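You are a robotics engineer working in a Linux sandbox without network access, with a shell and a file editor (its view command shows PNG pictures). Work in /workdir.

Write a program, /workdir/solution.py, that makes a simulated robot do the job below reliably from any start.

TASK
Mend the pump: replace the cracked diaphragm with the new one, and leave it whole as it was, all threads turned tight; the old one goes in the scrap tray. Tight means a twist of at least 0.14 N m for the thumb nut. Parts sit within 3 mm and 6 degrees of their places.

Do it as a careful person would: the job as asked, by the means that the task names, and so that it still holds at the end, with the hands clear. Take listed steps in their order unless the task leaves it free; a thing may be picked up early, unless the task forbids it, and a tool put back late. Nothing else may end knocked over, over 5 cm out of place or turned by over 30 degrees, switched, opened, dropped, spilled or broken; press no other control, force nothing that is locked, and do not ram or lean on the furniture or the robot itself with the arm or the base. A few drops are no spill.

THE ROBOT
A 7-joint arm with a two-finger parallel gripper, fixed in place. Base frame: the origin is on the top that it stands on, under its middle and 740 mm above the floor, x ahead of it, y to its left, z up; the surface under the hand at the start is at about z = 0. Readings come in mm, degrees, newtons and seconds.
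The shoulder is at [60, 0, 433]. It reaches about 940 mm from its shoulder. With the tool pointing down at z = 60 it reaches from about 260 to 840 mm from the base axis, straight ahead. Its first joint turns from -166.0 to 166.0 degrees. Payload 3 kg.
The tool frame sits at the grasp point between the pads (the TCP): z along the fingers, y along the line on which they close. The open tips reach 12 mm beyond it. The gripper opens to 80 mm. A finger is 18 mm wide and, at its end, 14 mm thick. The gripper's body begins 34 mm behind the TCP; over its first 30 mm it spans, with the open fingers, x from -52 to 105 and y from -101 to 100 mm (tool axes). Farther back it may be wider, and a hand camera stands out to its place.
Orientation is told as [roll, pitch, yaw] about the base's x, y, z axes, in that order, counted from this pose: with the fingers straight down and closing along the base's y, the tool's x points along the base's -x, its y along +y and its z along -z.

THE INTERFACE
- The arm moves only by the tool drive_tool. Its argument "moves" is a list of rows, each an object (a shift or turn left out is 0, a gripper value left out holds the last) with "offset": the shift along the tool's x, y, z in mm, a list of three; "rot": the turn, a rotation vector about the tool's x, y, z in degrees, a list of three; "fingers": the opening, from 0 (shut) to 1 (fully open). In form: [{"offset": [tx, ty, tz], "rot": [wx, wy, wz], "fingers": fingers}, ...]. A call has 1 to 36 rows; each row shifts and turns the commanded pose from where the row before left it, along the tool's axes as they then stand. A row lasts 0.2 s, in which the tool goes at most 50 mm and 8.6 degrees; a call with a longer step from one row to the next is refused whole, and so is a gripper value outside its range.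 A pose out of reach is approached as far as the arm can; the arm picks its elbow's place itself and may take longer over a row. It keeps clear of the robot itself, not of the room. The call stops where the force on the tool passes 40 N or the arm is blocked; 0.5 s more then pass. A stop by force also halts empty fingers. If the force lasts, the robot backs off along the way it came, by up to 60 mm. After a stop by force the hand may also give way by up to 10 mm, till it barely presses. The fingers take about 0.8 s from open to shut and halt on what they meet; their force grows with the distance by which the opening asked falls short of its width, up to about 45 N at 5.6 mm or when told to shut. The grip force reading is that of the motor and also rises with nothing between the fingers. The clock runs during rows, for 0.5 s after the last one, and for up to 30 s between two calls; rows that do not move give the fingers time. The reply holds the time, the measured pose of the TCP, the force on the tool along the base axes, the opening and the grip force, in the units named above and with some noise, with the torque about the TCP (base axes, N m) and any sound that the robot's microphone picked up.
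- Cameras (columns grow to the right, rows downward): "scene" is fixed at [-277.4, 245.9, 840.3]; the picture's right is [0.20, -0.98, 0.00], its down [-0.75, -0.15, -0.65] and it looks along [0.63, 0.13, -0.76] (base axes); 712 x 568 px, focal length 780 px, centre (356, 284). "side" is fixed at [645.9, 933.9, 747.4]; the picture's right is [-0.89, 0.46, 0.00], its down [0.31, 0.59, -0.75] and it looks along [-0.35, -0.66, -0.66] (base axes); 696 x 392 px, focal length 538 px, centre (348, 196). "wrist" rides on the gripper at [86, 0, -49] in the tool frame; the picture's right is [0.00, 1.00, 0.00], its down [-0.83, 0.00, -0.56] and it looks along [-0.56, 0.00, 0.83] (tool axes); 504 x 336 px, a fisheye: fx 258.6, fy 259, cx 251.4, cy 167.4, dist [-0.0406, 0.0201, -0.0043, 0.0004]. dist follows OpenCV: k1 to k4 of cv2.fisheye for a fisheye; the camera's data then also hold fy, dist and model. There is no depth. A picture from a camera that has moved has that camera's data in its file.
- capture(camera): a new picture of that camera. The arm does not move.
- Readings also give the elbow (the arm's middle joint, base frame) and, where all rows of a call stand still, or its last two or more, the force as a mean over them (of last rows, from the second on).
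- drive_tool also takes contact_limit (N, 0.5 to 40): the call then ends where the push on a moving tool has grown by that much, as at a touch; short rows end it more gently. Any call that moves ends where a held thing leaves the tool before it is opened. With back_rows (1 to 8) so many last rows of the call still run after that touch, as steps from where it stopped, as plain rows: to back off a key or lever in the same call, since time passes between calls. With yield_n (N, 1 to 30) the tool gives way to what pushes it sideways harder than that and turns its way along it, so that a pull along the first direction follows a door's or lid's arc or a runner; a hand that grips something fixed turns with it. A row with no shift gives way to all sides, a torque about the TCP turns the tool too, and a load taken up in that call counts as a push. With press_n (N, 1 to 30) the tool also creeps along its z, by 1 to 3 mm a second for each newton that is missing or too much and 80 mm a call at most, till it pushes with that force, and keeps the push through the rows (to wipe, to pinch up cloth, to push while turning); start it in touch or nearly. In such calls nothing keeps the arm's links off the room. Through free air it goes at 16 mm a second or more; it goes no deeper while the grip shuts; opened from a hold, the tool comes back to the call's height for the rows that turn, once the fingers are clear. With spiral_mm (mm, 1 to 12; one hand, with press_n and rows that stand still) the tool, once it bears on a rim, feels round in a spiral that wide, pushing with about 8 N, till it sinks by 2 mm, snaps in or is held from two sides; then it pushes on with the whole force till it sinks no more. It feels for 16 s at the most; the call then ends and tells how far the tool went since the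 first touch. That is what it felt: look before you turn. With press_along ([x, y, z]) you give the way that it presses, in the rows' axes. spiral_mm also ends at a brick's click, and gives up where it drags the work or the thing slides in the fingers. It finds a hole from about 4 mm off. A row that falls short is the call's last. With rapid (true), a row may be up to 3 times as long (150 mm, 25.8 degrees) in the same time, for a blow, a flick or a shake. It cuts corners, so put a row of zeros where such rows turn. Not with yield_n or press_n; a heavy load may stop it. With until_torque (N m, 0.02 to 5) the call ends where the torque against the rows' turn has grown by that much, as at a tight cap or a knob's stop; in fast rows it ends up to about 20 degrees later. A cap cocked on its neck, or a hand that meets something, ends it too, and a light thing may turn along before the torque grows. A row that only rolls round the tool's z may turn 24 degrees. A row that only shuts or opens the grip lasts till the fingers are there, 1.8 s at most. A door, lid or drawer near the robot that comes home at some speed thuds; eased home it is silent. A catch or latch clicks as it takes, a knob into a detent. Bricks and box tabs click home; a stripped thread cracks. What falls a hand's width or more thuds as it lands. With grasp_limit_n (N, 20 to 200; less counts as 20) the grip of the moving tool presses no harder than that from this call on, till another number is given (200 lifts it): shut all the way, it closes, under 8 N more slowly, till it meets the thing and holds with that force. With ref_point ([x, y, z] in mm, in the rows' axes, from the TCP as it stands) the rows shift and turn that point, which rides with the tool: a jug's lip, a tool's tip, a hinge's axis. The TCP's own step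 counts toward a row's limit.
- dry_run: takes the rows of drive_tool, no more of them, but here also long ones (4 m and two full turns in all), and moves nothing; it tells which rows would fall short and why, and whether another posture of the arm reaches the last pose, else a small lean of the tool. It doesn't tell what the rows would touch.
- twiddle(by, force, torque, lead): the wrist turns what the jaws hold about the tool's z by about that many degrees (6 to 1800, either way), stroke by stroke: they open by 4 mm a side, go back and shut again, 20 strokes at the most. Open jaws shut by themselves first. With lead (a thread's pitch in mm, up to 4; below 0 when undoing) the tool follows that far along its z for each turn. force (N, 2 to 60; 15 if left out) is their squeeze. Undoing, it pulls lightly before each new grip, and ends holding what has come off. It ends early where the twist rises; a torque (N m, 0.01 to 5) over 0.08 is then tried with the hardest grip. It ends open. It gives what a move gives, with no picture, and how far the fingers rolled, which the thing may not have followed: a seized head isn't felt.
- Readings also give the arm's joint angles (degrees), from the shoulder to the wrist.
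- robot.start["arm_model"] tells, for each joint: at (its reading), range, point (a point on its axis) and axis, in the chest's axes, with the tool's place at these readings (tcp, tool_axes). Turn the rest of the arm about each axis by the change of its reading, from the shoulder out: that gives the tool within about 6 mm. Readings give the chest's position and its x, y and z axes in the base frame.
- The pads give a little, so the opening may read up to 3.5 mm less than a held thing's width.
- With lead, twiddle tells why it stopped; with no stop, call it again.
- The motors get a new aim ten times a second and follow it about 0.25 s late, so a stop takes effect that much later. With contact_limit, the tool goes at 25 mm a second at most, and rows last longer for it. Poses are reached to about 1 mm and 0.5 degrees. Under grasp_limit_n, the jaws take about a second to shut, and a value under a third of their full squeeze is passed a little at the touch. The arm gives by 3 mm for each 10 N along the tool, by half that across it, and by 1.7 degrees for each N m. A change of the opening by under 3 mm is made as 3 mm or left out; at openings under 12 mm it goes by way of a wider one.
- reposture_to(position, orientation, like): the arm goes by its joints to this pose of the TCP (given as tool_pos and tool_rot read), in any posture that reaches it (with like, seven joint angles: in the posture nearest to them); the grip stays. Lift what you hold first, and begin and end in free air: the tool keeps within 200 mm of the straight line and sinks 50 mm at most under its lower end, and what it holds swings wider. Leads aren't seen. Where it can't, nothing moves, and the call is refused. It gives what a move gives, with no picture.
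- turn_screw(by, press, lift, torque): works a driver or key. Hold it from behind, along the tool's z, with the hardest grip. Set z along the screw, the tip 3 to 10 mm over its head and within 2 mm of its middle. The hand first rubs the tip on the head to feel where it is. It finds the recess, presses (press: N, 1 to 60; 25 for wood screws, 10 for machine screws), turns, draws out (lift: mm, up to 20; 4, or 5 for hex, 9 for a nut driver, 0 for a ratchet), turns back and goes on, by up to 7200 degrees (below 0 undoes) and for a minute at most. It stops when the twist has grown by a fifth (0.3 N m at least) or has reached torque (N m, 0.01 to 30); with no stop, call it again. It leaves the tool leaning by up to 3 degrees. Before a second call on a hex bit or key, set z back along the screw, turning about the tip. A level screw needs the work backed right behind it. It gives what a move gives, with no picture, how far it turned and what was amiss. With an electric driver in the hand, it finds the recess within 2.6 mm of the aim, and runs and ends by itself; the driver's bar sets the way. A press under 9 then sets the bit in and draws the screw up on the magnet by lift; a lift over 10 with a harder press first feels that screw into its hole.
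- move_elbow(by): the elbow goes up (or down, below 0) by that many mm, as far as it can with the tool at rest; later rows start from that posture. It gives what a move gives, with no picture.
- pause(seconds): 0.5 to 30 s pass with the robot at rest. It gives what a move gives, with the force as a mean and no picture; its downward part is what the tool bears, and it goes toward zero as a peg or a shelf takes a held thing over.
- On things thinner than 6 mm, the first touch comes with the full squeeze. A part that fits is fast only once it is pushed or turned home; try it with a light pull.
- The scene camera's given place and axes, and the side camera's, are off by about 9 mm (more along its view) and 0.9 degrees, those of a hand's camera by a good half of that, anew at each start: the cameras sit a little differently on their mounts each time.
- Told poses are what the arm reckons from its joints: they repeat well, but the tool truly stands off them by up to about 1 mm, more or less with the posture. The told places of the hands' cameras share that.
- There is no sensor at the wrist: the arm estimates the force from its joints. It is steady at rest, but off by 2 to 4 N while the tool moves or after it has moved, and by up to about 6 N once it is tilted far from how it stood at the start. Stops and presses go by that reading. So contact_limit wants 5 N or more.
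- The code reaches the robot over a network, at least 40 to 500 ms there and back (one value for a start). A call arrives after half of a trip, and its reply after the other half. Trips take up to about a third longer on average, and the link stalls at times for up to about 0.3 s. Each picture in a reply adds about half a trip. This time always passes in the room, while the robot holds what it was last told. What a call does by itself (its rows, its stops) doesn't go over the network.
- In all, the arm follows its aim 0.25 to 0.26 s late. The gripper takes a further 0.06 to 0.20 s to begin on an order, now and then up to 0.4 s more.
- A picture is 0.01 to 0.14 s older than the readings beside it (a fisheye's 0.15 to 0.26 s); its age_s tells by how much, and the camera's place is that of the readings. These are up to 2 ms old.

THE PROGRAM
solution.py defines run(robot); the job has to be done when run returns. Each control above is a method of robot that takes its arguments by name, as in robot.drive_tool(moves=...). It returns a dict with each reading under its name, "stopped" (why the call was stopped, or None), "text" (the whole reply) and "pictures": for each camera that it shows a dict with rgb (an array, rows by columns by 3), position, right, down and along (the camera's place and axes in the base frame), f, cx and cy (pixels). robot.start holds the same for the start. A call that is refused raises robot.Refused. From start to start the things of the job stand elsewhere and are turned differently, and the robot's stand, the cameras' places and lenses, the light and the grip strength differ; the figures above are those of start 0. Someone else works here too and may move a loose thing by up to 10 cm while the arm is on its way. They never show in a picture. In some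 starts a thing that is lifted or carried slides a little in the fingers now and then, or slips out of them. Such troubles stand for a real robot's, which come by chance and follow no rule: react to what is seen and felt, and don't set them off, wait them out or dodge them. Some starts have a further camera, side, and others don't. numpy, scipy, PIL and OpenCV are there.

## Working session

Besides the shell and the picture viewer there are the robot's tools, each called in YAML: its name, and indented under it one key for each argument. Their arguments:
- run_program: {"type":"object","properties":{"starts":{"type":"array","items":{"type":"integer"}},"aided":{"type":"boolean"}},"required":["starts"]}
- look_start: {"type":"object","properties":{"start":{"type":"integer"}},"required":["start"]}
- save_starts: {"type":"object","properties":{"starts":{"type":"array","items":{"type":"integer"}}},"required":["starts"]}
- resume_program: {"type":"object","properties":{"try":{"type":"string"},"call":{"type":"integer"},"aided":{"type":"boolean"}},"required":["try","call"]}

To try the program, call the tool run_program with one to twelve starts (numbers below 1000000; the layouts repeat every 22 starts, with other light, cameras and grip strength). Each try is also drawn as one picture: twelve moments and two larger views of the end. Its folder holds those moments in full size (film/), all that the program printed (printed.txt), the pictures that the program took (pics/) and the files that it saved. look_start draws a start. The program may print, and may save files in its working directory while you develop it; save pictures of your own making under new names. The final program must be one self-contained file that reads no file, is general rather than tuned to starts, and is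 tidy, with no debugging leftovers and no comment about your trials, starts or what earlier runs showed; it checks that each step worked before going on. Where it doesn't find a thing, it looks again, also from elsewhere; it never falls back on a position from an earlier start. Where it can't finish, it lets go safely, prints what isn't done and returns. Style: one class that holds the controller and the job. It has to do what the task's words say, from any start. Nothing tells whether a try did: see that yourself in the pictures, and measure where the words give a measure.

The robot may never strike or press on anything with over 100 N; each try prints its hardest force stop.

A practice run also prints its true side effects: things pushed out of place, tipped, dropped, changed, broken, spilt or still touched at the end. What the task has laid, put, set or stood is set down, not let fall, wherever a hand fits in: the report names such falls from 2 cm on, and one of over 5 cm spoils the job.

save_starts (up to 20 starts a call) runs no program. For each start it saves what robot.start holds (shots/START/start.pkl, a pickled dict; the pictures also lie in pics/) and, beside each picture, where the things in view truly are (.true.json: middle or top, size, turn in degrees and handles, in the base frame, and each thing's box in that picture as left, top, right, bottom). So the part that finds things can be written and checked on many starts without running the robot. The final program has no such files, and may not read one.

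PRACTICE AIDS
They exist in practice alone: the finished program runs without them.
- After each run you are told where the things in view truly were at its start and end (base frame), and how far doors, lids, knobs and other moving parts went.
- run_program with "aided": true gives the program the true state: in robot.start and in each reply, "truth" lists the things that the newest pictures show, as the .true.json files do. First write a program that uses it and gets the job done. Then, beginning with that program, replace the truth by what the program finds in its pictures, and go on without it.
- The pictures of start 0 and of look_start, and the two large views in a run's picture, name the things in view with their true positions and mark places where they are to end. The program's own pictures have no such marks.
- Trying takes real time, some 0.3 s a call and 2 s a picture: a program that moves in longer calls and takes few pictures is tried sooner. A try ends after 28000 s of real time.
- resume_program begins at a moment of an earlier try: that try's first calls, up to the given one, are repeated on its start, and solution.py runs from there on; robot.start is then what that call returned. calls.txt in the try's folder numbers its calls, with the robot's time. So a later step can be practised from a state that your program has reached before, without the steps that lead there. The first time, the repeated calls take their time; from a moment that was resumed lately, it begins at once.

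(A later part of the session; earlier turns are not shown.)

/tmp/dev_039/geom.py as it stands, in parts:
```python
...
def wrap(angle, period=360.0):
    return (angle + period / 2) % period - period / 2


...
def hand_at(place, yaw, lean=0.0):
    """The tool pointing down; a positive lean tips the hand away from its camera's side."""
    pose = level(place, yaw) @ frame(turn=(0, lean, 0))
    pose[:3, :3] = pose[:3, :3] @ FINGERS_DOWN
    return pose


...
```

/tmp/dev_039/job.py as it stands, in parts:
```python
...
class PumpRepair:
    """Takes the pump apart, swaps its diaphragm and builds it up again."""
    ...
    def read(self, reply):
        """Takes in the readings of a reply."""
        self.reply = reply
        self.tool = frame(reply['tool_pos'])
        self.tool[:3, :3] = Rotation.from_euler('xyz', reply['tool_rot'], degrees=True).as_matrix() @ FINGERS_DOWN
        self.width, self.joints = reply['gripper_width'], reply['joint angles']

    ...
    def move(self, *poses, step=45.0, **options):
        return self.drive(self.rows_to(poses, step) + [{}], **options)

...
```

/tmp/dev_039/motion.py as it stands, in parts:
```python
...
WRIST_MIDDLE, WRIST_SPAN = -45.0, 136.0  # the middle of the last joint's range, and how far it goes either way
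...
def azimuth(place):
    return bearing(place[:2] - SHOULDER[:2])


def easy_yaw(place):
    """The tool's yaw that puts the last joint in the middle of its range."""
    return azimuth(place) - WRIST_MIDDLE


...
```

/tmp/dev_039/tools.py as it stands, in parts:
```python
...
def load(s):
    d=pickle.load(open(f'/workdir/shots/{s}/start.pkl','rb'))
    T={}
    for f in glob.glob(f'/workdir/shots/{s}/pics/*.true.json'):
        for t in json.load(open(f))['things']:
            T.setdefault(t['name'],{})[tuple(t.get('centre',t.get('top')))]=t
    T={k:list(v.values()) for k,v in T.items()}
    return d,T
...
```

View /workdir/v/231_end.png

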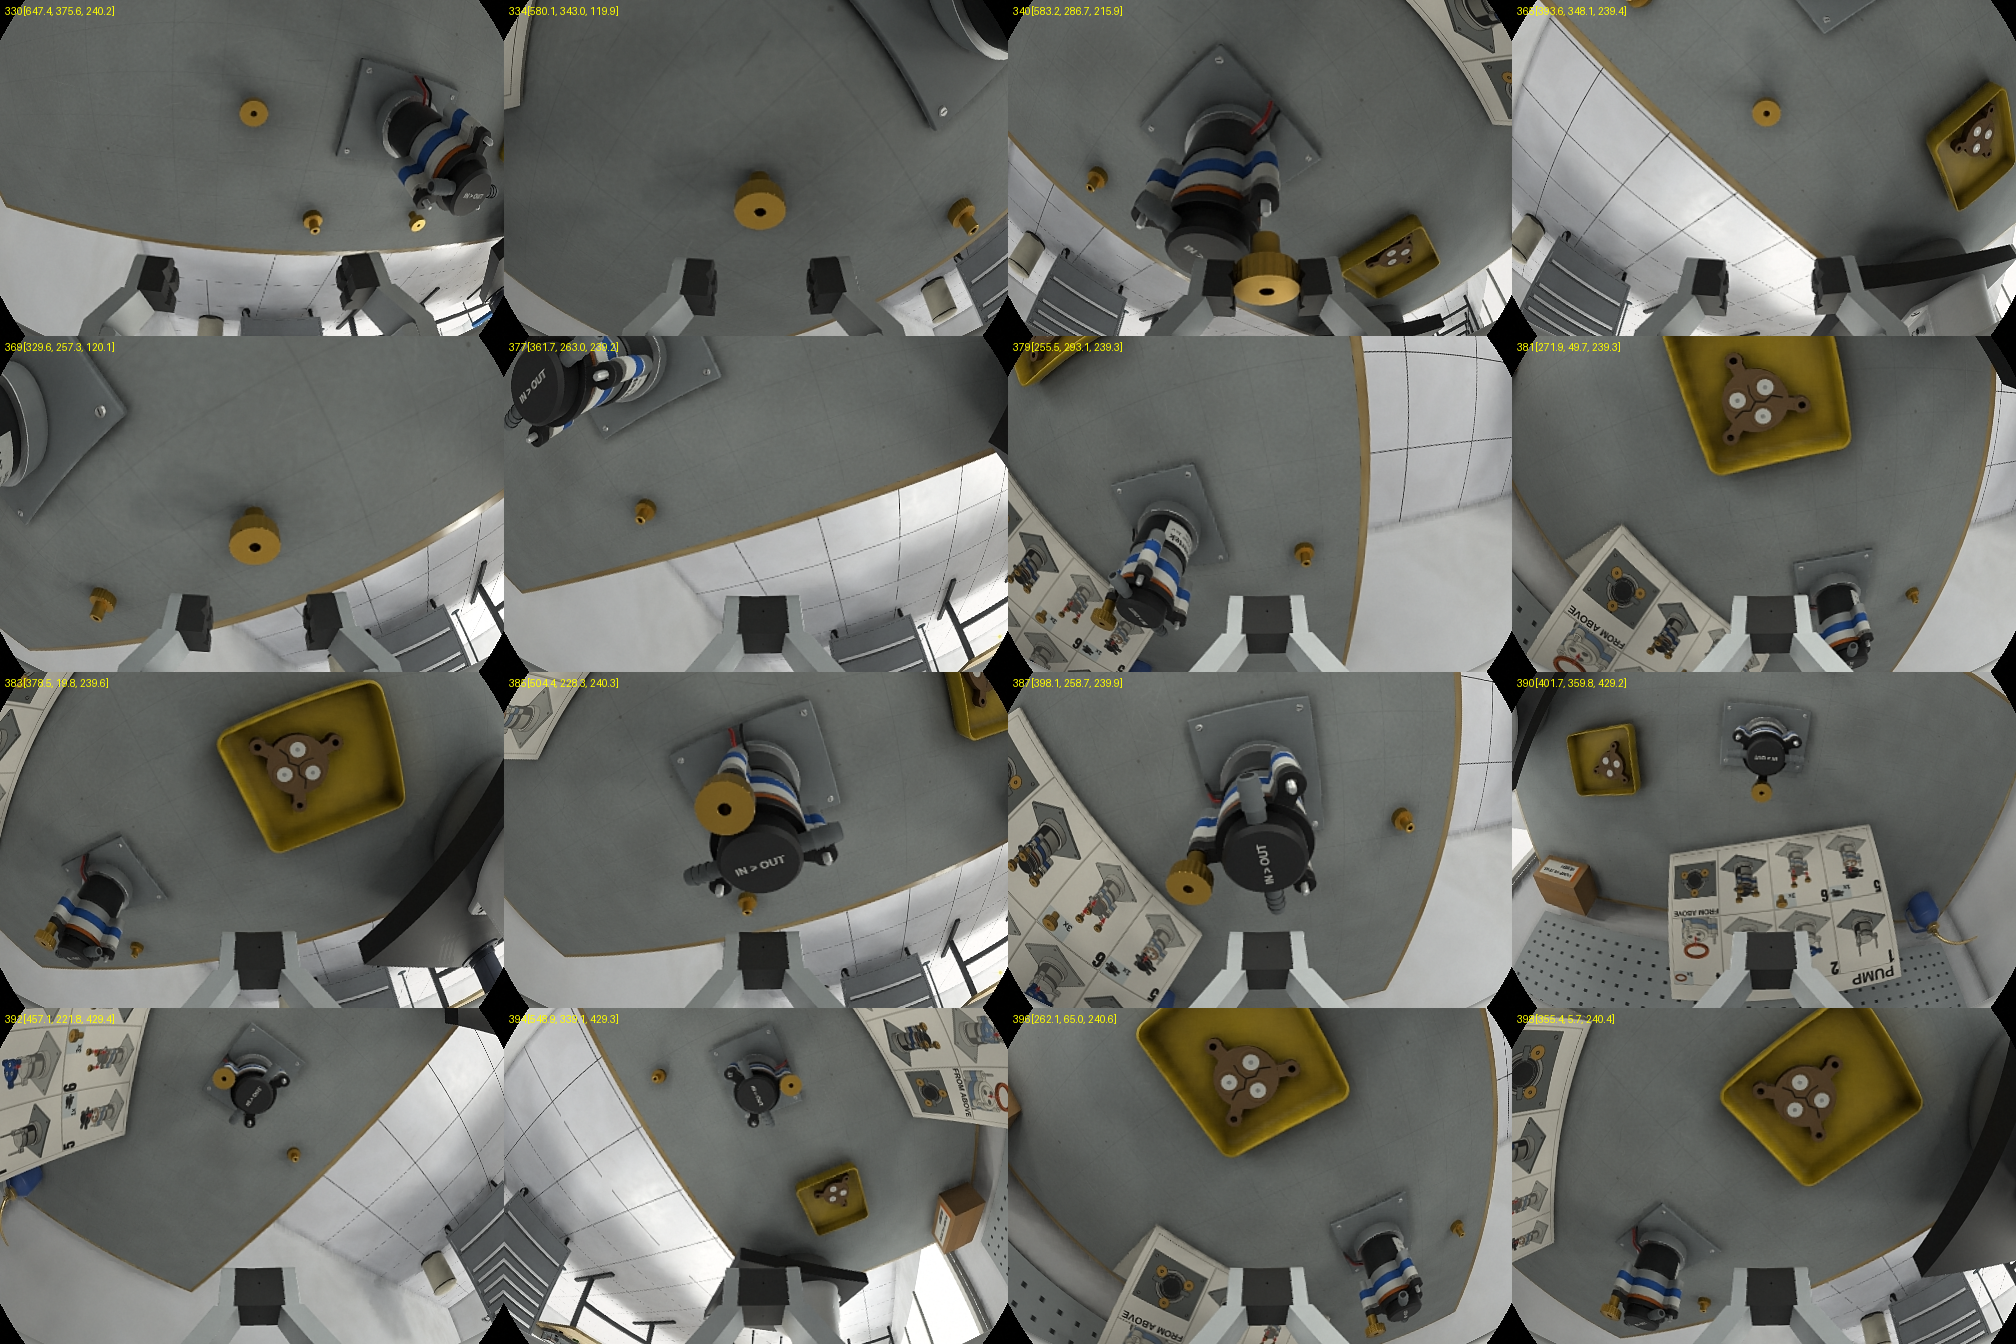

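```bash
cd /workdir && python3 - <<'E'
import pickle,glob,os
for f in sorted(glob.glob('shots/*/start.pkl'),key=lambda f:(int(f.split('/')[1])%22,int(f.split('/')[1]))):
    s=pickle.load(open(f,'rb')); n=int(f.split('/')[1])
    print(n%22,n,s['tool_pos'],s['joint angles'],s['elbow'])
E
for r in runs/0{26,32,37,38}_start{20,42,64,86,108,130,152}; do [ -f $r/log.txt ] && (echo $r; head -8 $r/log.txt); done; ls runs | tr '\n' ' '
```

```text
0 0 [239.5, 347.5, 415.3] [61.4, -26.6, 1.2, 148.0, 0.6, 58.5, 62.2] [26.0, -57.9, 752.8]
0 22 [475.7, 97.6, 412.0] [11.8, -19.6, 1.3, 142.5, 0.5, 57.1, 12.8] [32.2, -4.1, 758.1]
1 1 [510.0, 203.9, 382.1] [21.9, -5.8, 2.4, 133.0, 0.3, 52.8, 24.1] [105.0, 22.0, 756.0]
1 23 [154.6, 515.0, 341.8] [79.2, 2.4, 0.4, 129.8, 0.0, 47.8, 79.6] [77.1, 94.2, 745.1]
2 2 [526.4, 55.8, 345.5] [4.4, -6.5, 2.4, 139.9, 0.4, 46.6, 6.6] [106.2, 7.0, 756.0]
2 24 [170.3, 381.5, 393.5] [72.4, -23.8, 1.5, 149.1, 0.7, 54.6, 73.3] [42.0, -48.9, 754.9]
3 3 [480.2, 175.1, 361.8] [19.2, -10.5, 3.4, 141.4, 0.7, 49.2, 22.0] [81.0, 11.9, 759.1]
3 25 [168.8, 482.7, 397.5] [73.6, -6.7, 3.6, 131.6, 0.6, 55.2, 76.7] [67.9, 43.9, 757.1]
4 4 [377.6, 239.1, 363.2] [35.1, -20.9, 1.9, 151.5, 0.9, 49.4, 36.2] [28.9, -17.8, 758.1]
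4 26 [151.2, 364.3, 393.1] [73.9, -28.0, 2.0, 152.7, 1.1, 55.3, 75.0] [35.9, -71.9, 750.9]
5 5 [459.7, 241.4, 347.5] [28.0, -7.3, 3.1, 140.4, 0.6, 46.8, 30.7] [95.0, 24.2, 757.0]
5 27 [470.2, 120.2, 385.2] [14.6, -17.4, 1.8, 144.7, 0.7, 52.6, 15.9] [44.1, -2.1, 759.0]
6 6 [421.2, 131.6, 393.0] [17.5, -26.2, 2.4, 151.2, 1.3, 55.0, 19.0] [-4.0, -16.3, 753.0]
6 28 [465.4, 129.8, 401.3] [15.4, -19.1, 2.3, 143.7, 0.9, 55.4, 17.1] [35.1, -4.1, 759.0]
7 7 [464.7, 311.7, 330.5] [36.9, 1.5, 0.7, 132.8, 0.0, 45.7, 37.7] [132.1, 54.8, 747.1]
7 29 [172.4, 382.3, 407.7] [72.1, -24.7, 1.5, 147.6, 0.7, 57.0, 73.0] [40.0, -53.1, 755.0]
8 8 [48.4, 403.1, 408.3] [65.9, -26.1, 24.7, 146.4, 12.4, 58.2, 81.7] [-0.9, -51.2, 750.0]
8 30 [-11.1, 387.9, 323.4] [58.9, -22.5, 43.4, 153.9, 21.8, 44.9, 84.2] [-22.1, -27.0, 747.9]
9 9 [443.2, 214.9, 384.2] [27.3, -15.3, 2.0, 142.8, 0.7, 52.4, 28.8] [55.0, 1.1, 760.2]
9 31 [394.7, -341.8, 321.7] [-45.0, -2.7, -0.6, 139.6, 0.0, 43.1, -45.6] [106.9, -48.0, 753.0]
10 10 [483.2, -43.5, 361.0] [-5.9, -15.6, 0.0, 146.9, 0.0, 48.7, -5.9] [55.0, 1.0, 759.9]
10 32 [487.5, 41.9, 414.6] [3.8, -19.3, 1.7, 141.8, 0.7, 57.5, 5.0] [33.0, 1.0, 759.1]
11 11 [348.4, 419.5, 379.8] [53.4, -3.1, 2.1, 130.3, 0.1, 52.8, 55.4] [96.0, 54.0, 753.0]
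11 33 [507.2, 237.0, 342.9] [27.4, -0.5, 0.6, 133.2, 0.0, 47.3, 27.9] [130.9, 37.1, 749.8]
12 12 [46.9, 452.2, 406.5] [60.7, -17.0, 29.8, 138.5, 10.2, 56.7, 83.9] [13.1, -1.1, 756.1]
12 34 [279.4, 480.6, 421.2] [63.7, -2.7, 1.7, 123.3, 0.1, 59.3, 65.4] [87.9, 62.0, 753.0]
13 13 [389.3, 152.5, 363.4] [23.1, -27.8, 1.7, 157.3, 1.1, 50.3, 24.0] [-8.9, -26.9, 751.0]
13 35 [253.1, 392.7, 400.2] [61.9, -16.8, 1.9, 141.7, 0.7, 55.2, 63.4] [52.0, -10.0, 759.0]
14 14 [514.6, -93.4, 353.3] [24.0, -10.1, -35.4, 140.4, -7.9, 48.2, -5.7] [88.9, -38.9, 755.9]
14 36 [527.1, -115.6, 382.3] [20.9, -9.6, -34.2, 135.4, -6.8, 52.8, -8.7] [89.9, -38.1, 756.1]
15 15 [511.7, -55.2, 357.5] [4.3, -10.3, -11.2, 141.8, -2.6, 48.3, -4.9] [84.1, -14.0, 757.9]
15 37 [456.5, -19.6, 381.9] [-1.7, -22.8, -1.1, 150.2, -0.5, 52.7, -2.4] [12.9, -0.0, 755.7]
16 16 [392.8, -207.1, 398.5] [-16.5, -26.0, -15.0, 149.4, -7.8, 56.0, -25.7] [-9.9, -1.0, 752.1]
16 38 [418.4, -245.8, 412.1] [0.1, -21.8, -32.9, 140.9, -13.6, 58.3, -23.6] [6.9, -45.0, 752.0]
17 17 [182.7, 526.2, 387.4] [75.7, 1.4, 1.2, 123.6, -0.1, 54.9, 76.9] [81.0, 88.0, 746.9]
17 39 [484.3, 31.8, 320.7] [2.1, -11.1, 2.3, 149.3, 0.6, 41.8, 3.9] [80.0, 4.1, 758.9]
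18 18 [127.1, 382.4, 376.1] [78.5, -24.0, 1.6, 152.1, 0.8, 51.8, 79.4] [46.9, -51.0, 754.9]
19 19 [288.3, 402.8, 387.8] [58.9, -11.4, 1.6, 138.2, 0.4, 53.2, 60.2] [67.9, 17.0, 758.9]
20 20 [-170.8, 355.0, 398.3] [25.8, 67.5, 112.6, 138.9, -58.7, 86.9, -191.6] [279.0, 189.9, 582.9]
21 21 [313.1, 309.1, 365.8] [48.2, -20.8, 2.5, 151.0, 1.2, 49.9, 49.8] [34.0, -24.1, 757.9]
runs/032_start86
0 survey
19  recognise= #0 new 0.81(12.2,338.6,0.0 y12.9 t0.0) 
19  recognise= #1 new 0.76(11.3,337.1,0.0 y13.5 t0.0) 
19  recognise= #2 new 0.75(11.5,338.2,0.0 y11.5 t0.0) 
19  recognise= #0 scrap 0.74(32.3,805.3,0.0 y-267.2 t0.0) 
19  recognise= #1 scrap 0.74(33.8,804.1,-0.0 y-265.4 t0.0) 
19  recognise= #2 scrap 0.00 
19 survey=  (84.7,500.3,0.0 y89.9 t0.0) mount [  6.4  -1.6 -10.9]
runs/037_start130
0 survey
25  recognise= #0 new 0.80(13.7,337.1,0.0 y13.4 t0.0) 
25  recognise= #1 new 0.77(13.0,336.9,0.0 y13.1 t0.0) 
25  recognise= #2 new 0.75(12.4,338.0,0.0 y13.3 t0.0) 
25  recognise= #0 scrap 0.69(32.3,803.1,0.0 y-266.2 t0.0) 
25  recognise= #1 scrap 0.62(37.7,803.5,0.0 y-267.7 t0.0) 
25  recognise= #2 scrap 0.00 
25 survey=  (85.9,500.0,0.0 y89.7 t0.0) mount [ 0.4  0.  -2.2]
008_start11 008_start13 008_start16 008_start2 008_start4 008_start5 011_start2 011_start5 012_start2 012_start4 012_start5 013_start0 013_start1 013_start14 013_start16 013_start18 013_start20 013_start6 013_start8 014_start16 014_start4 014_start5 015_start16 015_start4 015_start5 016_start0 016_start1 016_start13 016_start14 016_start16 016_start2 016_start20 016_start8 017_start0 017_start13 017_start14 017_start16 017_start2 017_start20 017_start8 018_start10 018_start11 018_start3 018_start4 018_start5 018_start6 018_start7 018_start9 019_start4 019_start7 019_start9 020_start1 020_start4 020_start9 021_start9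 022_start9 023_start9 024_start9 025_start9 026_start12 026_start15 026_start17 026_start19 026_start21 026_start25 026_start27 026_start28 026_start31 026_start32 026_start40 027_start44 027_start45 027_start46 027_start48 027_start50 027_start52 027_start54 027_start56 027_start58 027_start60 027_start63 027_start65 028_start54 029_start54 030_start63 031_start65 032_start66 032_start67 032_start68 032_start70 032_start73 032_start74 032_start77 032_start79 032_start80 032_start82 032_start86 033_start73 034_start83 034_start84 034_start85 034_start88 034_start89 034_start91 034_start93 034_start94 034_start95 034_start97 034_start98 034_start99 035_start91 036_start91 037_start110 037_start111 037_start112 037_start114 037_start117 037_start118 037_start120 037_start123 037_start126 037_start128 037_start130 038_start133 038_start135 038_start136 038_start137 038_start138 038_start141 038_start144 038_start146 038_start150 038_start151 038_start153 039_start220 039_start221 039_start222 039_start223 039_start224 039_start225 039_start226 039_start227 039_start228 039_start229 039_start230 040_start231 040_start232 040_start233 040_start234 040_start235 040_start236 040_start237 040_start238 040_start239 040_start240 040_start241 041_start240 
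```

```bash
cd /workdir && cat dev/sight.py
```

```text
# ---------------------------------------------------------------- finding solids in pictures

# How far a fit is likely to shift and turn a pose, along and about the base's axes.
ON_A_TOP = (30, 30, 0, 0, 0, 30)
LOOSE = (10, 10, 4, 6, 6, 10)
ADRIFT = (15, 15, 15, 20, 20, 20)
STAND_REACH, NO_LIMIT = 290.0, 1000.0


def blobs(view, paint, known=()):
    """The middle pixel and the width in pixels of each patch of a paint that known bodies do not account for."""
    colour = cv2.GaussianBlur(view.colour, (0, 0), 0.8)
    if paint == 'black':
        mask = (colour[..., 0] < -0.23) & (np.abs(colour[..., 1:]).max(2) < 0.12)
    elif paint == 'white':
        bright = np.clip(128 + 250 * colour[..., 0], 0, 255).astype(np.uint8)
        mask = (bright > cv2.medianBlur(bright, 121) + 19.0) & (np.abs(colour[..., 1:]).max(2) < 0.12)
    else:
        hue, wanted = colour[..., 1:], np.array(COLOURS[paint][1:])
        strength = np.linalg.norm(hue, axis=2)
        mask = (strength > 0.6 * np.linalg.norm(wanted)) & (hue @ unit(wanted) > 0.975 * strength)
        mask &= (strength < 1.35 * np.linalg.norm(wanted)) & (colour[..., 0] > -0.6)
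        if paint == 'brass':
            mask &= hue @ unit(wanted) > hue @ unit(np.array(COLOURS['yellow'][1:]))
    if known and mask.any():
        scene, explained = joined([*known, *view.hand]), np.zeros_like(mask)
        rays = sight_lines(view, np.argwhere(mask)[:, ::-1])
        far, piece, _ = cast(scene, view.pose[:3, 3], rays)
        hit = np.array(PAINTS)[scene.paint[piece]]
        printed = (hit == 'paper') & (view.pose[2, 3] + far * rays[:, 2] > 35)
        explained[mask] = (piece >= 0) & ((hit == paint) | (hit == 'hand') | printed)
        mask &= ~ndimage.binary_dilation(explained, iterations=3)
    mask = cv2.morphologyEx(mask.astype(np.uint8), cv2.MORPH_CLOSE, np.ones((3, 3), np.uint8))
    _, _, stats, middles = cv2.connectedComponentsWithStats(mask)
    areas = stats[1:, cv2.CC_STAT_AREA]
    return [(middle, 2 * math.sqrt(area / math.pi)) for middle, area in zip(middles[1:], areas) if area >= 12]


def sized(view, place, pixels, across):
    """Tells whether a width in pixels is, at a place, within a range of mm."""
    return across[0] < pixels * np.linalg.norm(place - view.pose[:3, 3]) / view.focal[0] < across[1]


def patches(view, paint, z, across, known=()):
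    """Where patches of a paint and of a size lie, if they are at a height."""
    places = [(on_plane(view, pixel, z), width) for pixel, width in blobs(view, paint, known)]
    return [place for place, width in places if sized(view, place, width, across)]


def crossings(views, paint, across, known):
    """The points where two views' lines of sight to patches of a paint and of a size meet."""
    eyes, found = [view.pose[:3, 3] for view in views], []
    for pair in itertools.product(*(blobs(view, paint, known) for view in views)):
        a, b = (sight_lines(view, pixel) for view, (pixel, _) in zip(views, pair))
        far = np.linalg.lstsq(np.stack([a, -b], 1), eyes[1] - eyes[0], rcond=None)[0]
        p, q = eyes[0] + far[0] * a, eyes[1] + far[1] * b
        if (math.dist(p, q) < across[1] / 4 and -10 < p[2] < 175
                and all(sized(view, p, width, (0.7 * across[0], across[1])) for view, (_, width) in zip(views, pair))):
            found.append((p + q) / 2)
    return found


def best_shift(view, edges, reach):
    """The shift in pixels that lays the edges best on the picture, and how well."""
    if len(edges.pixel) < 12:
        return np.zeros(2), 0.0
    if not hasattr(view, 'slope'):
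        view.slope = np.stack(np.gradient(cv2.GaussianBlur(view.colour, (0, 0), 1.6), axis=(1, 0)), 2)
    few = slice(None, None, len(edges.pixel) // 160 + 1)
    steps = np.arange(-reach, reach + 1, 2)
    shifts = np.stack(np.meshgrid(steps, steps), -1).reshape(-1, 2)
    at = np.clip(np.rint(edges.pixel[few]).astype(int)[:, None] + shifts, 0, np.array(view.colour.shape[1::-1]) - 1)
    wanted = edges.change[few] / (edges.change[few] ** 2).sum(1, keepdims=True)
    match = np.einsum('nsjk,nj,nk->ns', view.slope[at[..., 1], at[..., 0]], edges.normal[few], wanted, optimize=True)
    score = np.clip(match / 0.12, -0.5, 1).mean(0)
    return shifts[score.argmax()], score.max()


def halfway(view, pixels, normals):
    """Moves pixels on blurred edges along their normals to where the light is halfway between that of both sides."""
    steps = np.arange(-2, 2.1, 0.5)
    light = sample(view.light, pixels[:, None] + steps[:, None] * normals[:, None])
    gain = light - light[:, :1]
    share = np.einsum('nsk,nk->ns', gain, gain[:, -1]) / np.maximum((gain[:, -1:] ** 2).sum(2), 1e-6)
    off = 2.25 - 0.5 * np.clip(share, -0.2, 1.2).sum(1)
    return pixels + np.clip(off, -1.5, 1.5)[:, None] * normals


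def trace(view, edges, reach, shift=(0, 0)):
    """For each edge: the pixel along its normal where the picture shows its change of colour, and how clearly."""
    steps = np.arange(-reach - 3, reach + 3.1, 0.5)
    colours = sample(view.colour, (edges.pixel + shift)[:, None] + steps[:, None] * edges.normal[:, None])
    signal = np.einsum('nsk,nk->ns', colours, edges.change / (edges.change ** 2).sum(1, keepdims=True))
    rise = 6.0 * ndimage.gaussian_filter1d(signal, 1.6, axis=1, order=1, mode='nearest')
    peak = 6 + (np.sqrt(np.maximum(rise, 0)) * (1 - 0.3 * (steps / reach) ** 2))[:, 6:-6].argmax(1)
    before, at, after = (rise[np.arange(len(peak)), peak + k] for k in (-1, 0, 1))
    fine = np.clip(0.5 * (before - after) / np.minimum(before - 2 * at + after, -1e-6), -1, 1)
    pixels = edges.pixel + shift + (steps[peak] + 0.5 * fine)[:, None] * edges.normal
    return halfway(view, pixels, edges.normal), np.clip(2.5 * at - 0.25, 0, 1)


def fit(views, body, pose, around=(), freedom=ON_A_TOP, reaches=(5, 3, 2), mount_freedom=(0,) * 6, roam=0):
    """Fits a body's pose, and on request the camera's mount, to the edges in views.

    The freedoms are the likely shifts and turns in mm and degrees. The score is the share of edges that are borne out;
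    the weight also counts how many they are.
    """
    sigma = np.array([*freedom, *mount_freedom], float)
    free = np.flatnonzero(sigma)

    def unpack(values):
        x = np.zeros(12)
        x[free] = values
        moved = frame(turn=x[3:6]) @ pose
        moved[:3, 3] = pose[:3, 3] + x[:3]
        return moved, frame(x[6:9], x[9:])

    def gaps(values):
        moved, mount = unpack(values)
        return np.concatenate([((to_pixels(view, apply(inverse(view.pose @ mount) @ moved, edges.point)) - target)
                                * edges.normal).sum(1) for view, edges, target, _ in traces])

    values, score = np.zeros(len(free)), 0.0
    for reach in reaches:
        moved, mount = unpack(values)
        traces = []
        for view in views:
            edges = visible_edges(Record(**{**vars(view), 'pose': view.pose @ mount}), body, moved, around)
            shift = best_shift(view, edges, roam)[0] if roam else (0, 0)
            traces.append((view, edges, *trace(view, edges, reach, shift)))
        clear, roam = np.concatenate([t[3] for t in traces]), 0
        if len(clear) < 15:
            return Record(pose=moved, mount=mount, score=0.0, weight=0.0)
        values = least_squares(lambda v: np.concatenate([clear * gaps(v), v / sigma[free]]), values, loss='cauchy',
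                               f_scale=0.25 * reach, x_scale=sigma[free], max_nfev=12).x
        score = float(np.mean(clear * (np.abs(gaps(values)) < 1.5)))
    moved, mount = unpack(values)
    return Record(pose=moved, mount=mount, score=score, weight=max(0.0, score - 0.4) * len(clear))


def best_of(fits):
    return max(fits, key=lambda found: found.weight, default=Record(pose=None, score=0.0, weight=0.0))


def search(views, body, guesses, around=(), roam=14, freedom=ON_A_TOP):
    """The best fit of a body in one or two views, starting from rough guesses of its pose."""
    ranked = []
    for pose in guesses:
        merit, moves, place = 0.0, [], pose[:3, 3]
        for view in views:
            edges = visible_edges(view, body, pose, around)
            shift, score = best_shift(view, edges, roam)
            merit += score * len(edges.pixel) ** 0.4
            if score > 0:
                moves.append(on_plane(view, project(view, place) + shift, place[2]) - place)
        if merit > 0.5:
            ranked.append((merit, shifted(pose, np.mean(moves, 0))))
    ranked.sort(key=lambda entry: -entry[0])
    return best_of(fit(views, body, pose, around, freedom, roam=6 * (len(views) - 1))
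                   for _, pose in ranked[:4 * len(views)])


def pump_in(view):
    """The best fit of the whole pump in a view, found by its triangle of brass nuts."""
    guesses, side = [], STUD_CIRCLE * math.sqrt(3)
    for a, b in itertools.permutations(patches(view, 'brass', 139, (14, 48)), 2):
        if abs(np.linalg.norm(b - a) - side) < 12:
            middle = (a + b) / 2 + polar(STUD_CIRCLE / 2, bearing(b - a) + 90, -139)
            guesses += [level(middle, bearing(b - a) + turn) for turn in (0, 120, 240)]
    return search([view], PUMP, guesses, roam=8)


def bench_colours(view, points, around):
    """The colours at points of the bench, and which of the points the view shows."""
    eye = view.pose[:3, 3]
    flat = points.reshape(-1, 3)
    pixels = project(view, flat)
    shown = np.all((pixels > 2) & (pixels < 2 * view.centre - 2), axis=1)
    shown &= np.linalg.norm((pixels - view.centre) / view.focal, axis=1) < 1.0
    shown[shown] = cast(joined([*around, *view.hand]), eye, unit(flat[shown] - eye))[1] < 0
    return sample(view.colour, pixels).reshape(points.shape), shown.reshape(points.shape[:-1])


def free_bench(views, centre, around):
    """For each degree round a centre: how far plain bench goes, and how far off something tall and unknown stands."""
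    cell, extent = 4.0, 440.0
    steps = np.arange(-extent, extent + 1, cell)
    points = centre + np.stack([*np.meshgrid(steps, steps), np.zeros((len(steps),) * 2)], -1)
    seen, plain, coloured = (np.zeros(points.shape[:2], bool) for _ in range(3))
    for view in views:
        colour, shown = bench_colours(view, points, around)
        shown = ndimage.binary_erosion(shown, iterations=3)
        rough = np.linalg.norm(np.gradient(cv2.GaussianBlur(colour, (0, 0), 0.8), axis=(0, 1)), axis=(0, 3)) > 0.017
        hue = np.abs(colour[..., 1:]).max(2)
        seen |= shown
        plain |= shown & ~rough & (colour[..., 0] > -0.26) & (hue < 0.12)
        coloured |= shown & (hue > 0.14)
    for body, pose in around:
        shadow = 50 if body is TRAY else 28
        near = np.linalg.norm(points - pose[:3, 3] * [1, 1, 0], axis=2) < 150
        seen[near] &= distances(joined([(body, pose)]), points[near] + UP) > shadow
    radii = np.arange(92.0, extent, cell / 2)
    rays = np.array([polar(1, a)[:2] for a in range(360)])[:, None] * radii[:, None]
    column, row = np.rint((rays + extent) / cell).astype(int).transpose(2, 0, 1)
    barred = (seen & ~plain)[row, column]
    first, each = np.where(barred.any(1), barred.argmax(1), len(radii) - 1), np.arange(360)
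    low = ndimage.binary_dilation(coloured, iterations=5)[row, column][each, first] | ~barred.any(1)
    low |= np.linalg.norm(centre[:2] + rays[each, first], axis=1) < STAND_REACH
    limits = radii[first], np.where(low, NO_LIMIT, radii[first])
    return [ndimage.median_filter(limit, 9, mode='wrap') for limit in limits]


def margin(limits, centre, points):
    """How far within such limits round a centre each point lies."""
    x, y = np.moveaxis(points[..., :2] - centre[:2], -1, 0)
    return limits[np.rint(np.degrees(np.arctan2(y, x))).astype(int) % 360] - np.hypot(x, y)


def outline(limits, centre):
    """The points of the bench at such limits round a centre."""
    return centre + np.array([polar(limit, angle) for angle, limit in enumerate(limits)])


def leaflet_in(views, pump, ground, around):
    """The best fit of the leaflet in views, starting from the line at which the free bench ends behind the pump."""
    x, y, _ = apply(inverse(pump), outline(ground, pump[:3, 3])).T
    behind = np.abs(x) < 0.6 * y
    slope, gap = siegelslopes(y[behind], x[behind])
    guesses = [pump @ level((middle, gap + slope * middle + back, 0), bearing((1, slope)) + turn)
               for middle, back, turn in itertools.product(range(-200, 201, 20), (2, 18), (-4, 0, 4))]

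    def merit(pose):
        outlines = [(view, visible_edges(view, LEAFLET, pose, around)) for view in views]
        return sum(best_shift(view, edges, 6)[1] * len(edges.pixel) ** 0.4 for view, edges in outlines)

    return best_of(fit(views, LEAFLET, pose, around, reaches=(10, 6, 3, 2)) for pose in sorted(guesses, key=merit)[-4:])


def resting_poses(item, place):
    """The ways in which a thing may lie on the bench with its middle over a place."""
    return [rested(item.body, level(place, yaw) @ frame(turn=(tip, 0, 0)) @ frame(-item.height / 2 * UP), 0)
            for tip in item.lies for yaw in (range(0, 360, 20) if tip % 180 else np.arange(0, item.repeat, 10))]


def any_poses(item, middle):
    """The ways in which a part may have lodged with its middle at a point."""
    turns = [(tip, 0, 0) for tip in item.lies if tip % 180 == 0]
    turns += [polar(tip, way) for tip in item.lodges for way in range(0, 360, 45)]
    return [frame(middle, turn) @ level(-item.height / 2 * UP, spin)
            for turn in turns for spin in np.arange(0, item.repeat, 24)]


def lodged(views, item, around):
    """Fits, in two views, of a part that lies on or against other things."""
    others = joined(around)
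    for middle in crossings(views, item.paint, item.across, around)[:4]:
        if distances(others, middle[None])[0] < item.elbow_room:
            found = search(views, item.body, any_poses(item, middle), around, roam=10, freedom=ADRIFT)
            if found.score > 0 and distances(others, apply(found.pose, skeleton(item.body))).min() < 4:
                found.weight *= 0.8
                yield found


def squared(item, pose):
    """A found pose, freed of a slight tilt and counted in the way round that is nearest to the thing's last."""
    if tilt_of(pose) < 4:
        pose = level(pose[:3, 3], yaw_of(pose))
    if item.pose is None:
        return pose
    return pose @ frame(turn=item.repeat * round(wrap(yaw_of(item.pose) - yaw_of(pose)) / item.repeat) * UP)


def face_up(item):
    """The thing's pose, or if it lies upside down the frame that has its z out of the other face."""
    return item.pose if tilt_of(item.pose) < 90 else item.pose @ frame(item.height * UP, (0, 180, 0))


def correction(item, pose, seen):
    """The shift and the turn about the vertical that bring a thing's pose to where it is seen."""
    if item.body is not NUT:
        spin = wrap(yaw_of(seen) - yaw_of(pose))
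    else:
        spin = wrap(bearing(seen[:3, 2]) - bearing(pose[:3, 2])) if 30 < tilt_of(pose) < 150 else 0.0
    before, after = (apply(p, (NUT_HEAD if item.body is NUT else item.height / 2) * UP) for p in (pose, seen))
    if abs(after[2] - before[2]) < 1.5:
        after[2] = before[2]
    return level(after, spin) @ frame(-before)
```

```bash
cd /workdir
cat > /tmp/probe_tail.py <<'E'


def run(robot):
    job = PumpRepair(robot)
    f = open('log.txt', 'w')
    def say(tag, r=None):
        r = r or job.reply
        print(tag, r['time'], r['tool_pos'], r['tool_rot'], r['joint angles'], r['elbow'], r['stopped'], '|', r['text'].split('elbow')[-1][:300].replace('\n', ' / '), file=f, flush=True)
    def rep(tag, place, strain):
        like = [azimuth(place), 0, 0, job.joints[3], 0, job.joints[5], WRIST_MIDDLE - strain]
        try:
            job.read(robot.reposture_to(position=list(map(float, place)), orientation=[0, 0, wrap(easy_yaw(place) + strain)], like=like))
            job.aim = job.tool
            say(tag)
            return True
        except robot.Refused as e:
            print(tag, 'REFUSED', e, file=f, flush=True)
    say('start')
    goal = np.array([75.0, 500, 380])
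    if job.reply['time'] > 1:
        rep('here', job.tool[:3, 3], 0) or rep('goal', goal, 0)
        for k in range(2):
            job.read(robot.move_elbow(by=400)); job.aim = job.tool; say('elbow')
        print(job.move(hand_at(goal, easy_yaw(goal) - 120)), file=f); say('move')
        rep('goal', goal, 0)
    else:
        rep('goal-120', goal, -120) or rep('goal', goal, 0) or rep('here', job.tool[:3, 3], 0)
        job.read(robot.move_elbow(by=400)); job.aim = job.tool; say('elbow')
        print(job.move(hand_at(goal, easy_yaw(goal) - 120)), file=f); say('move')
E
cat dev/geom.py dev/solid.py dev/parts.py dev/sight.py dev/motion.py dev/job.py /tmp/probe_tail.py > solution.py; cat runs/041_start240/calls.txt
```

```text
1 4.8 s drive_tool
2 6.0 s drive_tool
3 7.0 s drive_tool
4 8.3 s drive_tool
5 8.3 s capture
6 10.2 s drive_tool
7 10.2 s capture
8 12.1 s drive_tool
9 12.1 s capture
10 14.5 s drive_tool
11 15.2 s drive_tool
12 16.2 s drive_tool
13 17.0 s drive_tool
```

resume_program:
  try: "041_start240"
  call: 8

```text
start 240: the program ran to its end; ended at 15 s after 6 calls; force stops 0; side effects: none; picture: runs/042_start240/film.png
truly, at the start (base frame, mm): new diaphragm middle [12.0, 347.0, 6.0], turned 13.0 degrees; valve plate middle [75.0, 500.0, 100.0], turned 90.0 degrees; pump head middle [75.0, 500.0, 121.0], turned 90.0 degrees; thumb nut middle [45.0, 500.0, 131.0], turned 90.0 degrees; thumb nut middle [105.0, 465.0, 131.0], turned 90.0 degrees; thumb nut middle [105.0, 535.0, 131.0], turned 90.0 degrees; cracked diaphragm middle [75.0, 500.0, 86.0], turned 90.0 degrees; scrap top [35.0, 800.0, 4.0], turned 93.0 degrees; leaflet middle [-222.0, 478.0, 133.0], turned 97.0 degrees
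truly, at the end (base frame, mm): new diaphragm middle [12.0, 347.0, 6.0], turned 13.0 degrees; valve plate middle [75.0, 500.0, 100.0], turned 90.0 degrees; pump head middle [75.0, 500.0, 121.0], turned 90.0 degrees; thumb nut middle [45.0, 500.0, 131.0], turned 90.0 degrees; thumb nut middle [105.0, 465.0, 131.0], turned 90.0 degrees; thumb nut middle [105.0, 535.0, 131.0], turned 90.0 degrees; cracked diaphragm middle [75.0, 500.0, 86.0], turned 90.0 degrees; scrap top [35.0, 800.0, 4.0], turned 93.0 degrees; leaflet middle [-222.0, 478.0, 133.0], turned 97.0 degrees
```

run_program:
  starts: [240,20]

```text
start 240: the program ran to its end; ended at 5 s after 5 calls; force stops 0; side effects: none; picture: runs/043_start240/film.png
truly, at the start (base frame, mm): new diaphragm middle [12.0, 347.0, 6.0], turned 13.0 degrees; valve plate middle [75.0, 500.0, 100.0], turned 90.0 degrees; pump head middle [75.0, 500.0, 121.0], turned 90.0 degrees; thumb nut middle [45.0, 500.0, 131.0], turned 90.0 degrees; thumb nut middle [105.0, 465.0, 131.0], turned 90.0 degrees; thumb nut middle [105.0, 535.0, 131.0], turned 90.0 degrees; cracked diaphragm middle [75.0, 500.0, 86.0], turned 90.0 degrees; scrap top [35.0, 800.0, 4.0], turned 93.0 degrees; leaflet middle [-222.0, 478.0, 133.0], turned 97.0 degrees
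truly, at the end (base frame, mm): new diaphragm middle [12.0, 347.0, 6.0], turned 13.0 degrees; valve plate middle [75.0, 500.0, 100.0], turned 90.0 degrees; pump head middle [75.0, 500.0, 121.0], turned 90.0 degrees; thumb nut middle [45.0, 500.0, 131.0], turned 90.0 degrees; thumb nut middle [105.0, 465.0, 131.0], turned 90.0 degrees; thumb nut middle [105.0, 535.0, 131.0], turned 90.0 degrees; cracked diaphragm middle [75.0, 500.0, 86.0], turned 90.0 degrees; scrap top [35.0, 800.0, 4.0], turned 93.0 degrees; leaflet middle [-222.0, 478.0, 133.0], turned 97.0 degrees

start 20: the program ran to its end; ended at 9 s after 3 calls; force stops 0; side effects: none; picture: runs/043_start20/film.png
truly, at the start (base frame, mm): new diaphragm middle [12.0, 347.0, 6.0], turned 13.0 degrees; valve plate middle [75.0, 500.0, 100.0], turned 90.0 degrees; seal ring middle [85.0, 500.0, 107.0], turned 90.0 degrees; pump head middle [75.0, 500.0, 121.0], turned 90.0 degrees; thumb nut middle [45.0, 500.0, 131.0], turned 90.0 degrees; thumb nut middle [105.0, 465.0, 131.0], turned 90.0 degrees; thumb nut middle [105.0, 535.0, 131.0], turned 90.0 degrees; cracked diaphragm middle [75.0, 500.0, 86.0], turned 90.0 degrees; scrap top [35.0, 800.0, 4.0], turned 93.0 degrees; leaflet middle [-222.0, 478.0, 133.0], turned 97.0 degrees
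truly, at the end (base frame, mm): new diaphragm middle [12.0, 347.0, 6.0], turned 13.0 degrees; valve plate middle [75.0, 500.0, 100.0], turned 90.0 degrees; seal ring middle [85.0, 500.0, 107.0], turned 90.0 degrees; pump head middle [75.0, 500.0, 121.0], turned 90.0 degrees; thumb nut middle [45.0, 500.0, 131.0], turned 90.0 degrees; thumb nut middle [105.0, 465.0, 131.0], turned 90.0 degrees; thumb nut middle [105.0, 535.0, 131.0], turned 90.0 degrees; cracked diaphragm middle [75.0, 500.0, 86.0], turned 90.0 degrees; scrap top [35.0, 800.0, 4.0], turned 93.0 degrees; leaflet middle [-222.0, 478.0, 133.0], turned 97.0 degrees
```

save_starts:
  starts: [880020,880042,880064,880086,880108,880130,880152,880174,880196,880218,880240,880262,880008,880030,880052,880074,880012,880034,880056,880078]

```text
shots/880020: start.pkl, pics/000_scene.true.json, pics/000_wrist.true.json, pics/000_side.true.json
shots/880042: start.pkl, pics/000_scene.true.json, pics/000_wrist.true.json, pics/000_side.true.json
shots/880064: start.pkl, pics/000_scene.true.json, pics/000_wrist.true.json, pics/000_side.true.json
shots/880086: start.pkl, pics/000_scene.true.json, pics/000_wrist.true.json, pics/000_side.true.json
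shots/880108: start.pkl, pics/000_scene.true.json, pics/000_wrist.true.json, pics/000_side.true.json
shots/880130: start.pkl, pics/000_scene.true.json, pics/000_wrist.true.json, pics/000_side.true.json
shots/880152: start.pkl, pics/000_scene.true.json, pics/000_wrist.true.json, pics/000_side.true.json
shots/880174: start.pkl, pics/000_scene.true.json, pics/000_wrist.true.json, pics/000_side.true.json
shots/880196: start.pkl, pics/000_scene.true.json, pics/000_wrist.true.json, pics/000_side.true.json
shots/880218: start.pkl, pics/000_scene.true.json, pics/000_wrist.true.json, pics/000_side.true.json
shots/880240: start.pkl, pics/000_scene.true.json, pics/000_wrist.true.json, pics/000_side.true.json
shots/880262: start.pkl, pics/000_scene.true.json, pics/000_wrist.true.json, pics/000_side.true.json
shots/880008: start.pkl, pics/000_scene.true.json, pics/000_wrist.true.json, pics/000_side.true.json
shots/880030: start.pkl, pics/000_scene.true.json, pics/000_wrist.true.json, pics/000_side.true.json
shots/880052: start.pkl, pics/000_scene.true.json, pics/000_wrist.true.json, pics/000_side.true.json
shots/880074: start.pkl, pics/000_scene.true.json, pics/000_wrist.true.json, pics/000_side.true.json
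shots/880012: start.pkl, pics/000_scene.true.json, pics/000_wrist.true.json, pics/000_side.true.json
shots/880034: start.pkl, pics/000_scene.true.json, pics/000_wrist.true.json, pics/000_side.true.json
shots/880056: start.pkl, pics/000_scene.true.json, pics/000_wrist.true.json, pics/000_side.true.json
shots/880078: start.pkl, pics/000_scene.true.json, pics/000_wrist.true.json, pics/000_side.true.json
```

```bash
cd /workdir && cp /tmp/solution_039.py solution.py; for r in 042_start240 043_start240 043_start20; do echo == $r; cat runs/$r/log.txt; done; python3 - <<'E'
import pickle,glob,os
for f in sorted(glob.glob('shots/88*/start.pkl'),key=lambda f:(int(f.split('/')[1])%22,int(f.split('/')[1]))):
    s=pickle.load(open(f,'rb')); n=int(f.split('/')[1])
    print(n%22,n,s['tool_pos'],s['joint angles'],s['elbow'], s['pictures']['scene']['position'])
E
```

```text
== 042_start240
start 11.9 [-32.0, 444.4, 380.0] [-0.3, 0.0, -112.4] [2.6, -96.3, 66.4, 133.1, 78.4, 111.5, -198.9] [-261.0, 60.8, 430.9] None | : [-261.0, 60.8, 430.9] / joints allow a turn about the tool's z of: [310.0, 0.0] / chest position: [-0.0, 0.2, 432.9] / chest axes: [[1.0, 0.0, 0.0], [0.0, 1.0, 0.0], [0.0, 0.0, 1.0]]
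here REFUSED it found no way there; nothing moved
goal REFUSED it found no way there; nothing moved
elbow 12.8 [-32.0, 444.4, 380.0] [-0.2, 0.0, -112.6] [2.6, -96.3, 66.4, 133.1, 78.4, 111.5, -198.7] [-261.0, 60.8, 430.9] None | : [-261.0, 60.8, 430.9] / out of reach, approached as far as the arm can: row 1 / chest position: [-0.0, 0.2, 432.9] / chest axes: [[1.0, 0.0, 0.0], [0.0, 1.0, 0.0], [0.0, 0.0, 1.0]]
elbow 13.7 [-32.0, 444.4, 380.0] [-0.2, 0.0, -112.6] [2.6, -96.3, 66.4, 133.1, 78.4, 111.5, -198.7] [-261.0, 60.8, 430.9] None | : [-261.0, 60.8, 430.9] / out of reach, approached as far as the arm can: row 1 / chest position: [-0.0, 0.2, 432.9] / chest axes: [[1.0, 0.0, 0.0], [0.0, 1.0, 0.0], [0.0, 0.0, 1.0]]
False
move 14.5 [-32.0, 444.4, 379.9] [-0.2, 0.0, -113.5] [2.6, -96.3, 66.4, 133.1, 78.4, 111.5, -197.8] [-261.0, 60.8, 430.9] None | : [-261.0, 60.8, 430.9] / out of reach, approached as far as the arm can: row 1 (row 1: the arm would meet the robot's body; short by 4.0 mm and 8.0 degrees) / joints allow a turn about the tool's z of: [310.0, 0.0] / chest position: [-0.0, 0.2, 432.9] / chest axes: [[1.0, 0.0, 0.0], [0.0, 1.0, 0.0], [0.0, 
goal REFUSED it found no way there; nothing moved
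== 043_start240
start 0.0 [-253.7, 322.5, 402.3] [0.0, 0.0, 0.0] [72.3, -28.7, 58.1, 138.1, 27.8, 61.1, 112.6] [-40.9, -87.1, 730.8] None | : [-40.9, -87.1, 730.8] / chest position: [-0.0, 0.2, 432.9] / chest axes: [[1.0, -0.0002, 0.0], [0.0002, 1.0, 0.0], [0.0, 0.0, 1.0]]
goal-120 REFUSED it found no way there; nothing moved
goal REFUSED it found no way there; nothing moved
here REFUSED it found no way there; nothing moved
elbow 1.1 [-253.7, 322.5, 402.2] [0.0, 0.0, 0.0] [77.2, -25.5, 54.0, 138.5, 23.9, 59.5, 115.7] [-26.0, -74.9, 739.1] None | : [-26.0, -74.9, 739.1] / out of reach, approached as far as the arm can: row 1 / chest position: [-0.0, 0.2, 432.9] / chest axes: [[1.0, 0.0, 0.0], [0.0, 1.0, 0.0], [0.0, 0.0, 1.0]]
False
move 4.5 [-79.8, 415.9, 390.6] [0.0, 0.1, 7.3] [17.8, -80.6, 68.4, 135.7, 67.9, 97.9, 51.4] [-256.0, -20.1, 514.8] None | : [-256.0, -20.1, 514.8] / out of reach, approached as far as the arm can: row 5 (row 5: the arm would meet the robot's body; short by 10.0 mm and 0.0 degrees) / joints allow a turn about the tool's z of: [70.0, 0.0] / the forearm leant on something, up to 7 N / chest position: [-0.0, 0.2, 432.9] / chest axes
== 043_start20
start 0.0 [-170.8, 355.0, 398.3] [0.0, 0.0, -0.1] [25.8, 67.5, 112.6, 138.9, -58.7, 86.9, -191.6] [279.0, 189.9, 582.9] None | : [279.0, 189.9, 582.9] / chest position: [0.0, 0.1, 433.0] / chest axes: [[1.0, -0.0002, 0.0], [0.0002, 1.0, 0.0], [0.0, 0.0, 1.0]]
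goal-120 7.0 [75.1, 500.2, 379.9] [-0.2, 0.1, 13.3] [85.3, -4.4, 2.9, 131.7, 0.3, 53.0, 74.8] [61.1, 57.9, 753.9] None | : [61.1, 57.9, 753.9] / chest position: [0.0, 0.1, 433.0] / chest axes: [[1.0, 0.0, 0.0], [0.0, 1.0, 0.0], [0.0, 0.0, 1.0]]
elbow 8.0 [75.1, 500.2, 379.8] [-0.3, 0.1, 13.3] [85.3, -4.4, 3.0, 131.7, 0.3, 53.0, 74.7] [61.1, 57.9, 753.9] None | : [61.1, 57.9, 753.9] / out of reach, approached as far as the arm can: row 1 / chest position: [0.0, 0.1, 433.0] / chest axes: [[1.0, 0.0, 0.0], [0.0, 1.0, 0.0], [0.0, 0.0, 1.0]]
True
move 9.1 [75.1, 500.0, 379.8] [0.4, -0.1, 13.3] [85.2, -4.8, 3.0, 132.3, 0.4, 52.0, 74.7] [59.9, 55.9, 755.2] None | : [59.9, 55.9, 755.2] / joints allow a turn about the tool's z of: [40.0, -280.0] / chest position: [0.0, 0.1, 433.0] / chest axes: [[1.0, 0.0, 0.0], [0.0, 1.0, 0.0], [0.0, 0.0, 1.0]]
8 880008 [463.4, 256.5, 392.0] [29.4, -9.2, 2.9, 135.2, 0.6, 54.0, 32.0] [85.1, 19.2, 757.9] [ 510.1 1021.2  680.4]
8 880030 [281.1, 474.5, 419.5] [62.8, -3.4, 2.2, 124.3, 0.1, 59.0, 64.9] [86.0, 58.0, 753.1] [-477.8  256.3  639.9]
8 880052 [204.1, 319.3, 415.9] [64.5, -34.8, 1.2, 154.2, 0.8, 60.7, 65.1] [10.0, -101.0, 739.8] [-771.5  350.   847.3]
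8 880074 [107.7, 452.3, 351.7] [71.4, -9.9, 12.6, 142.3, 2.9, 47.4, 81.9] [51.0, 30.1, 758.0] [ 437.6 1034.2  699.4]
12 880012 [428.6, 13.2, 376.6] [0.5, -27.8, 1.5, 155.1, 1.2, 52.7, 0.8] [-13.9, 1.8, 751.1] [552.1 949.5 779. ]
12 880034 [307.4, 261.0, 401.2] [45.3, -31.8, 1.3, 154.3, 0.5, 57.7, 46.1] [-9.0, -67.1, 745.1] [-401.   436.2  679.9]
12 880056 [421.8, 93.0, 421.7] [23.1, -30.7, -8.1, 150.1, -4.8, 60.4, 18.5] [-18.8, -47.0, 745.8] [662.9 911.8 802.6]
12 880078 [88.2, 537.4, 352.9] [86.9, 3.7, 0.1, 126.2, 0.0, 50.1, 87.1] [65.0, 103.1, 742.9] [596.7 964.3 846.6]
20 880020 [368.7, 410.0, 377.4] [51.7, -2.2, 1.3, 129.6, 0.0, 52.6, 53.1] [101.9, 55.9, 751.9] [ 353.3 1190.1  732.2]
20 880042 [266.4, 332.9, 328.7] [56.1, -18.0, 2.3, 154.8, 1.0, 43.2, 57.4] [46.0, -13.9, 758.9] [ 411.7 1170.4  715.1]
20 880064 [-239.1, 333.6, 397.2] [70.8, -28.1, 57.7, 138.9, 27.4, 60.0, 110.6] [-42.0, -81.1, 733.0] [ 308.3 1235.2  737.5]
20 880086 [389.3, 381.0, 356.9] [47.8, -2.1, 1.3, 132.8, 0.0, 49.3, 49.1] [105.9, 54.0, 751.8] [ 695.5 1340.4  927.4]
20 880108 [-124.4, 469.3, 392.5] [58.2, -8.0, 52.2, 130.2, 7.7, 55.0, 105.8] [8.0, 39.1, 753.0] [ 540.3 1391.8  956.1]
20 880130 [-250.2, 324.9, 409.8] [72.0, -29.5, 57.3, 137.5, 28.0, 62.5, 112.0] [-41.9, -90.0, 730.0] [ 465.1 1135.6  771.3]
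20 880152 [30.2, 396.4, 425.2] [68.2, -28.5, 24.3, 145.7, 13.0, 61.3, 83.7] [-3.0, -66.1, 747.1] [333.7 -68.1 662.5]
20 880174 [294.1, 366.4, 335.3] [53.6, -11.2, 3.9, 146.8, 1.0, 44.4, 56.6] [67.1, 19.1, 759.0] [ 371.9 1174.9  732.5]
20 880196 [38.3, 426.5, 366.6] [62.2, -18.3, 30.5, 146.0, 11.9, 50.5, 83.8] [8.0, -9.0, 755.1] [ 402.3 1043.4  838.9]
20 880218 [104.4, 361.7, 347.9] [77.3, -25.8, 6.0, 158.2, 3.5, 47.5, 80.5] [38.1, -59.9, 753.3] [ 486.8 1464.3  900.9]
20 880240 [39.1, 529.4, 351.0] [92.1, 2.5, 0.2, 128.1, 0.0, 49.3, 92.3] [56.0, 95.9, 744.9] [ 327.2 1047.   867. ]
20 880262 [-150.3, 482.1, 422.7] [61.1, -5.1, 51.6, 123.5, 4.5, 59.8, 110.1] [15.0, 52.1, 751.9] [ 356.8 1139.9  772.5]
```

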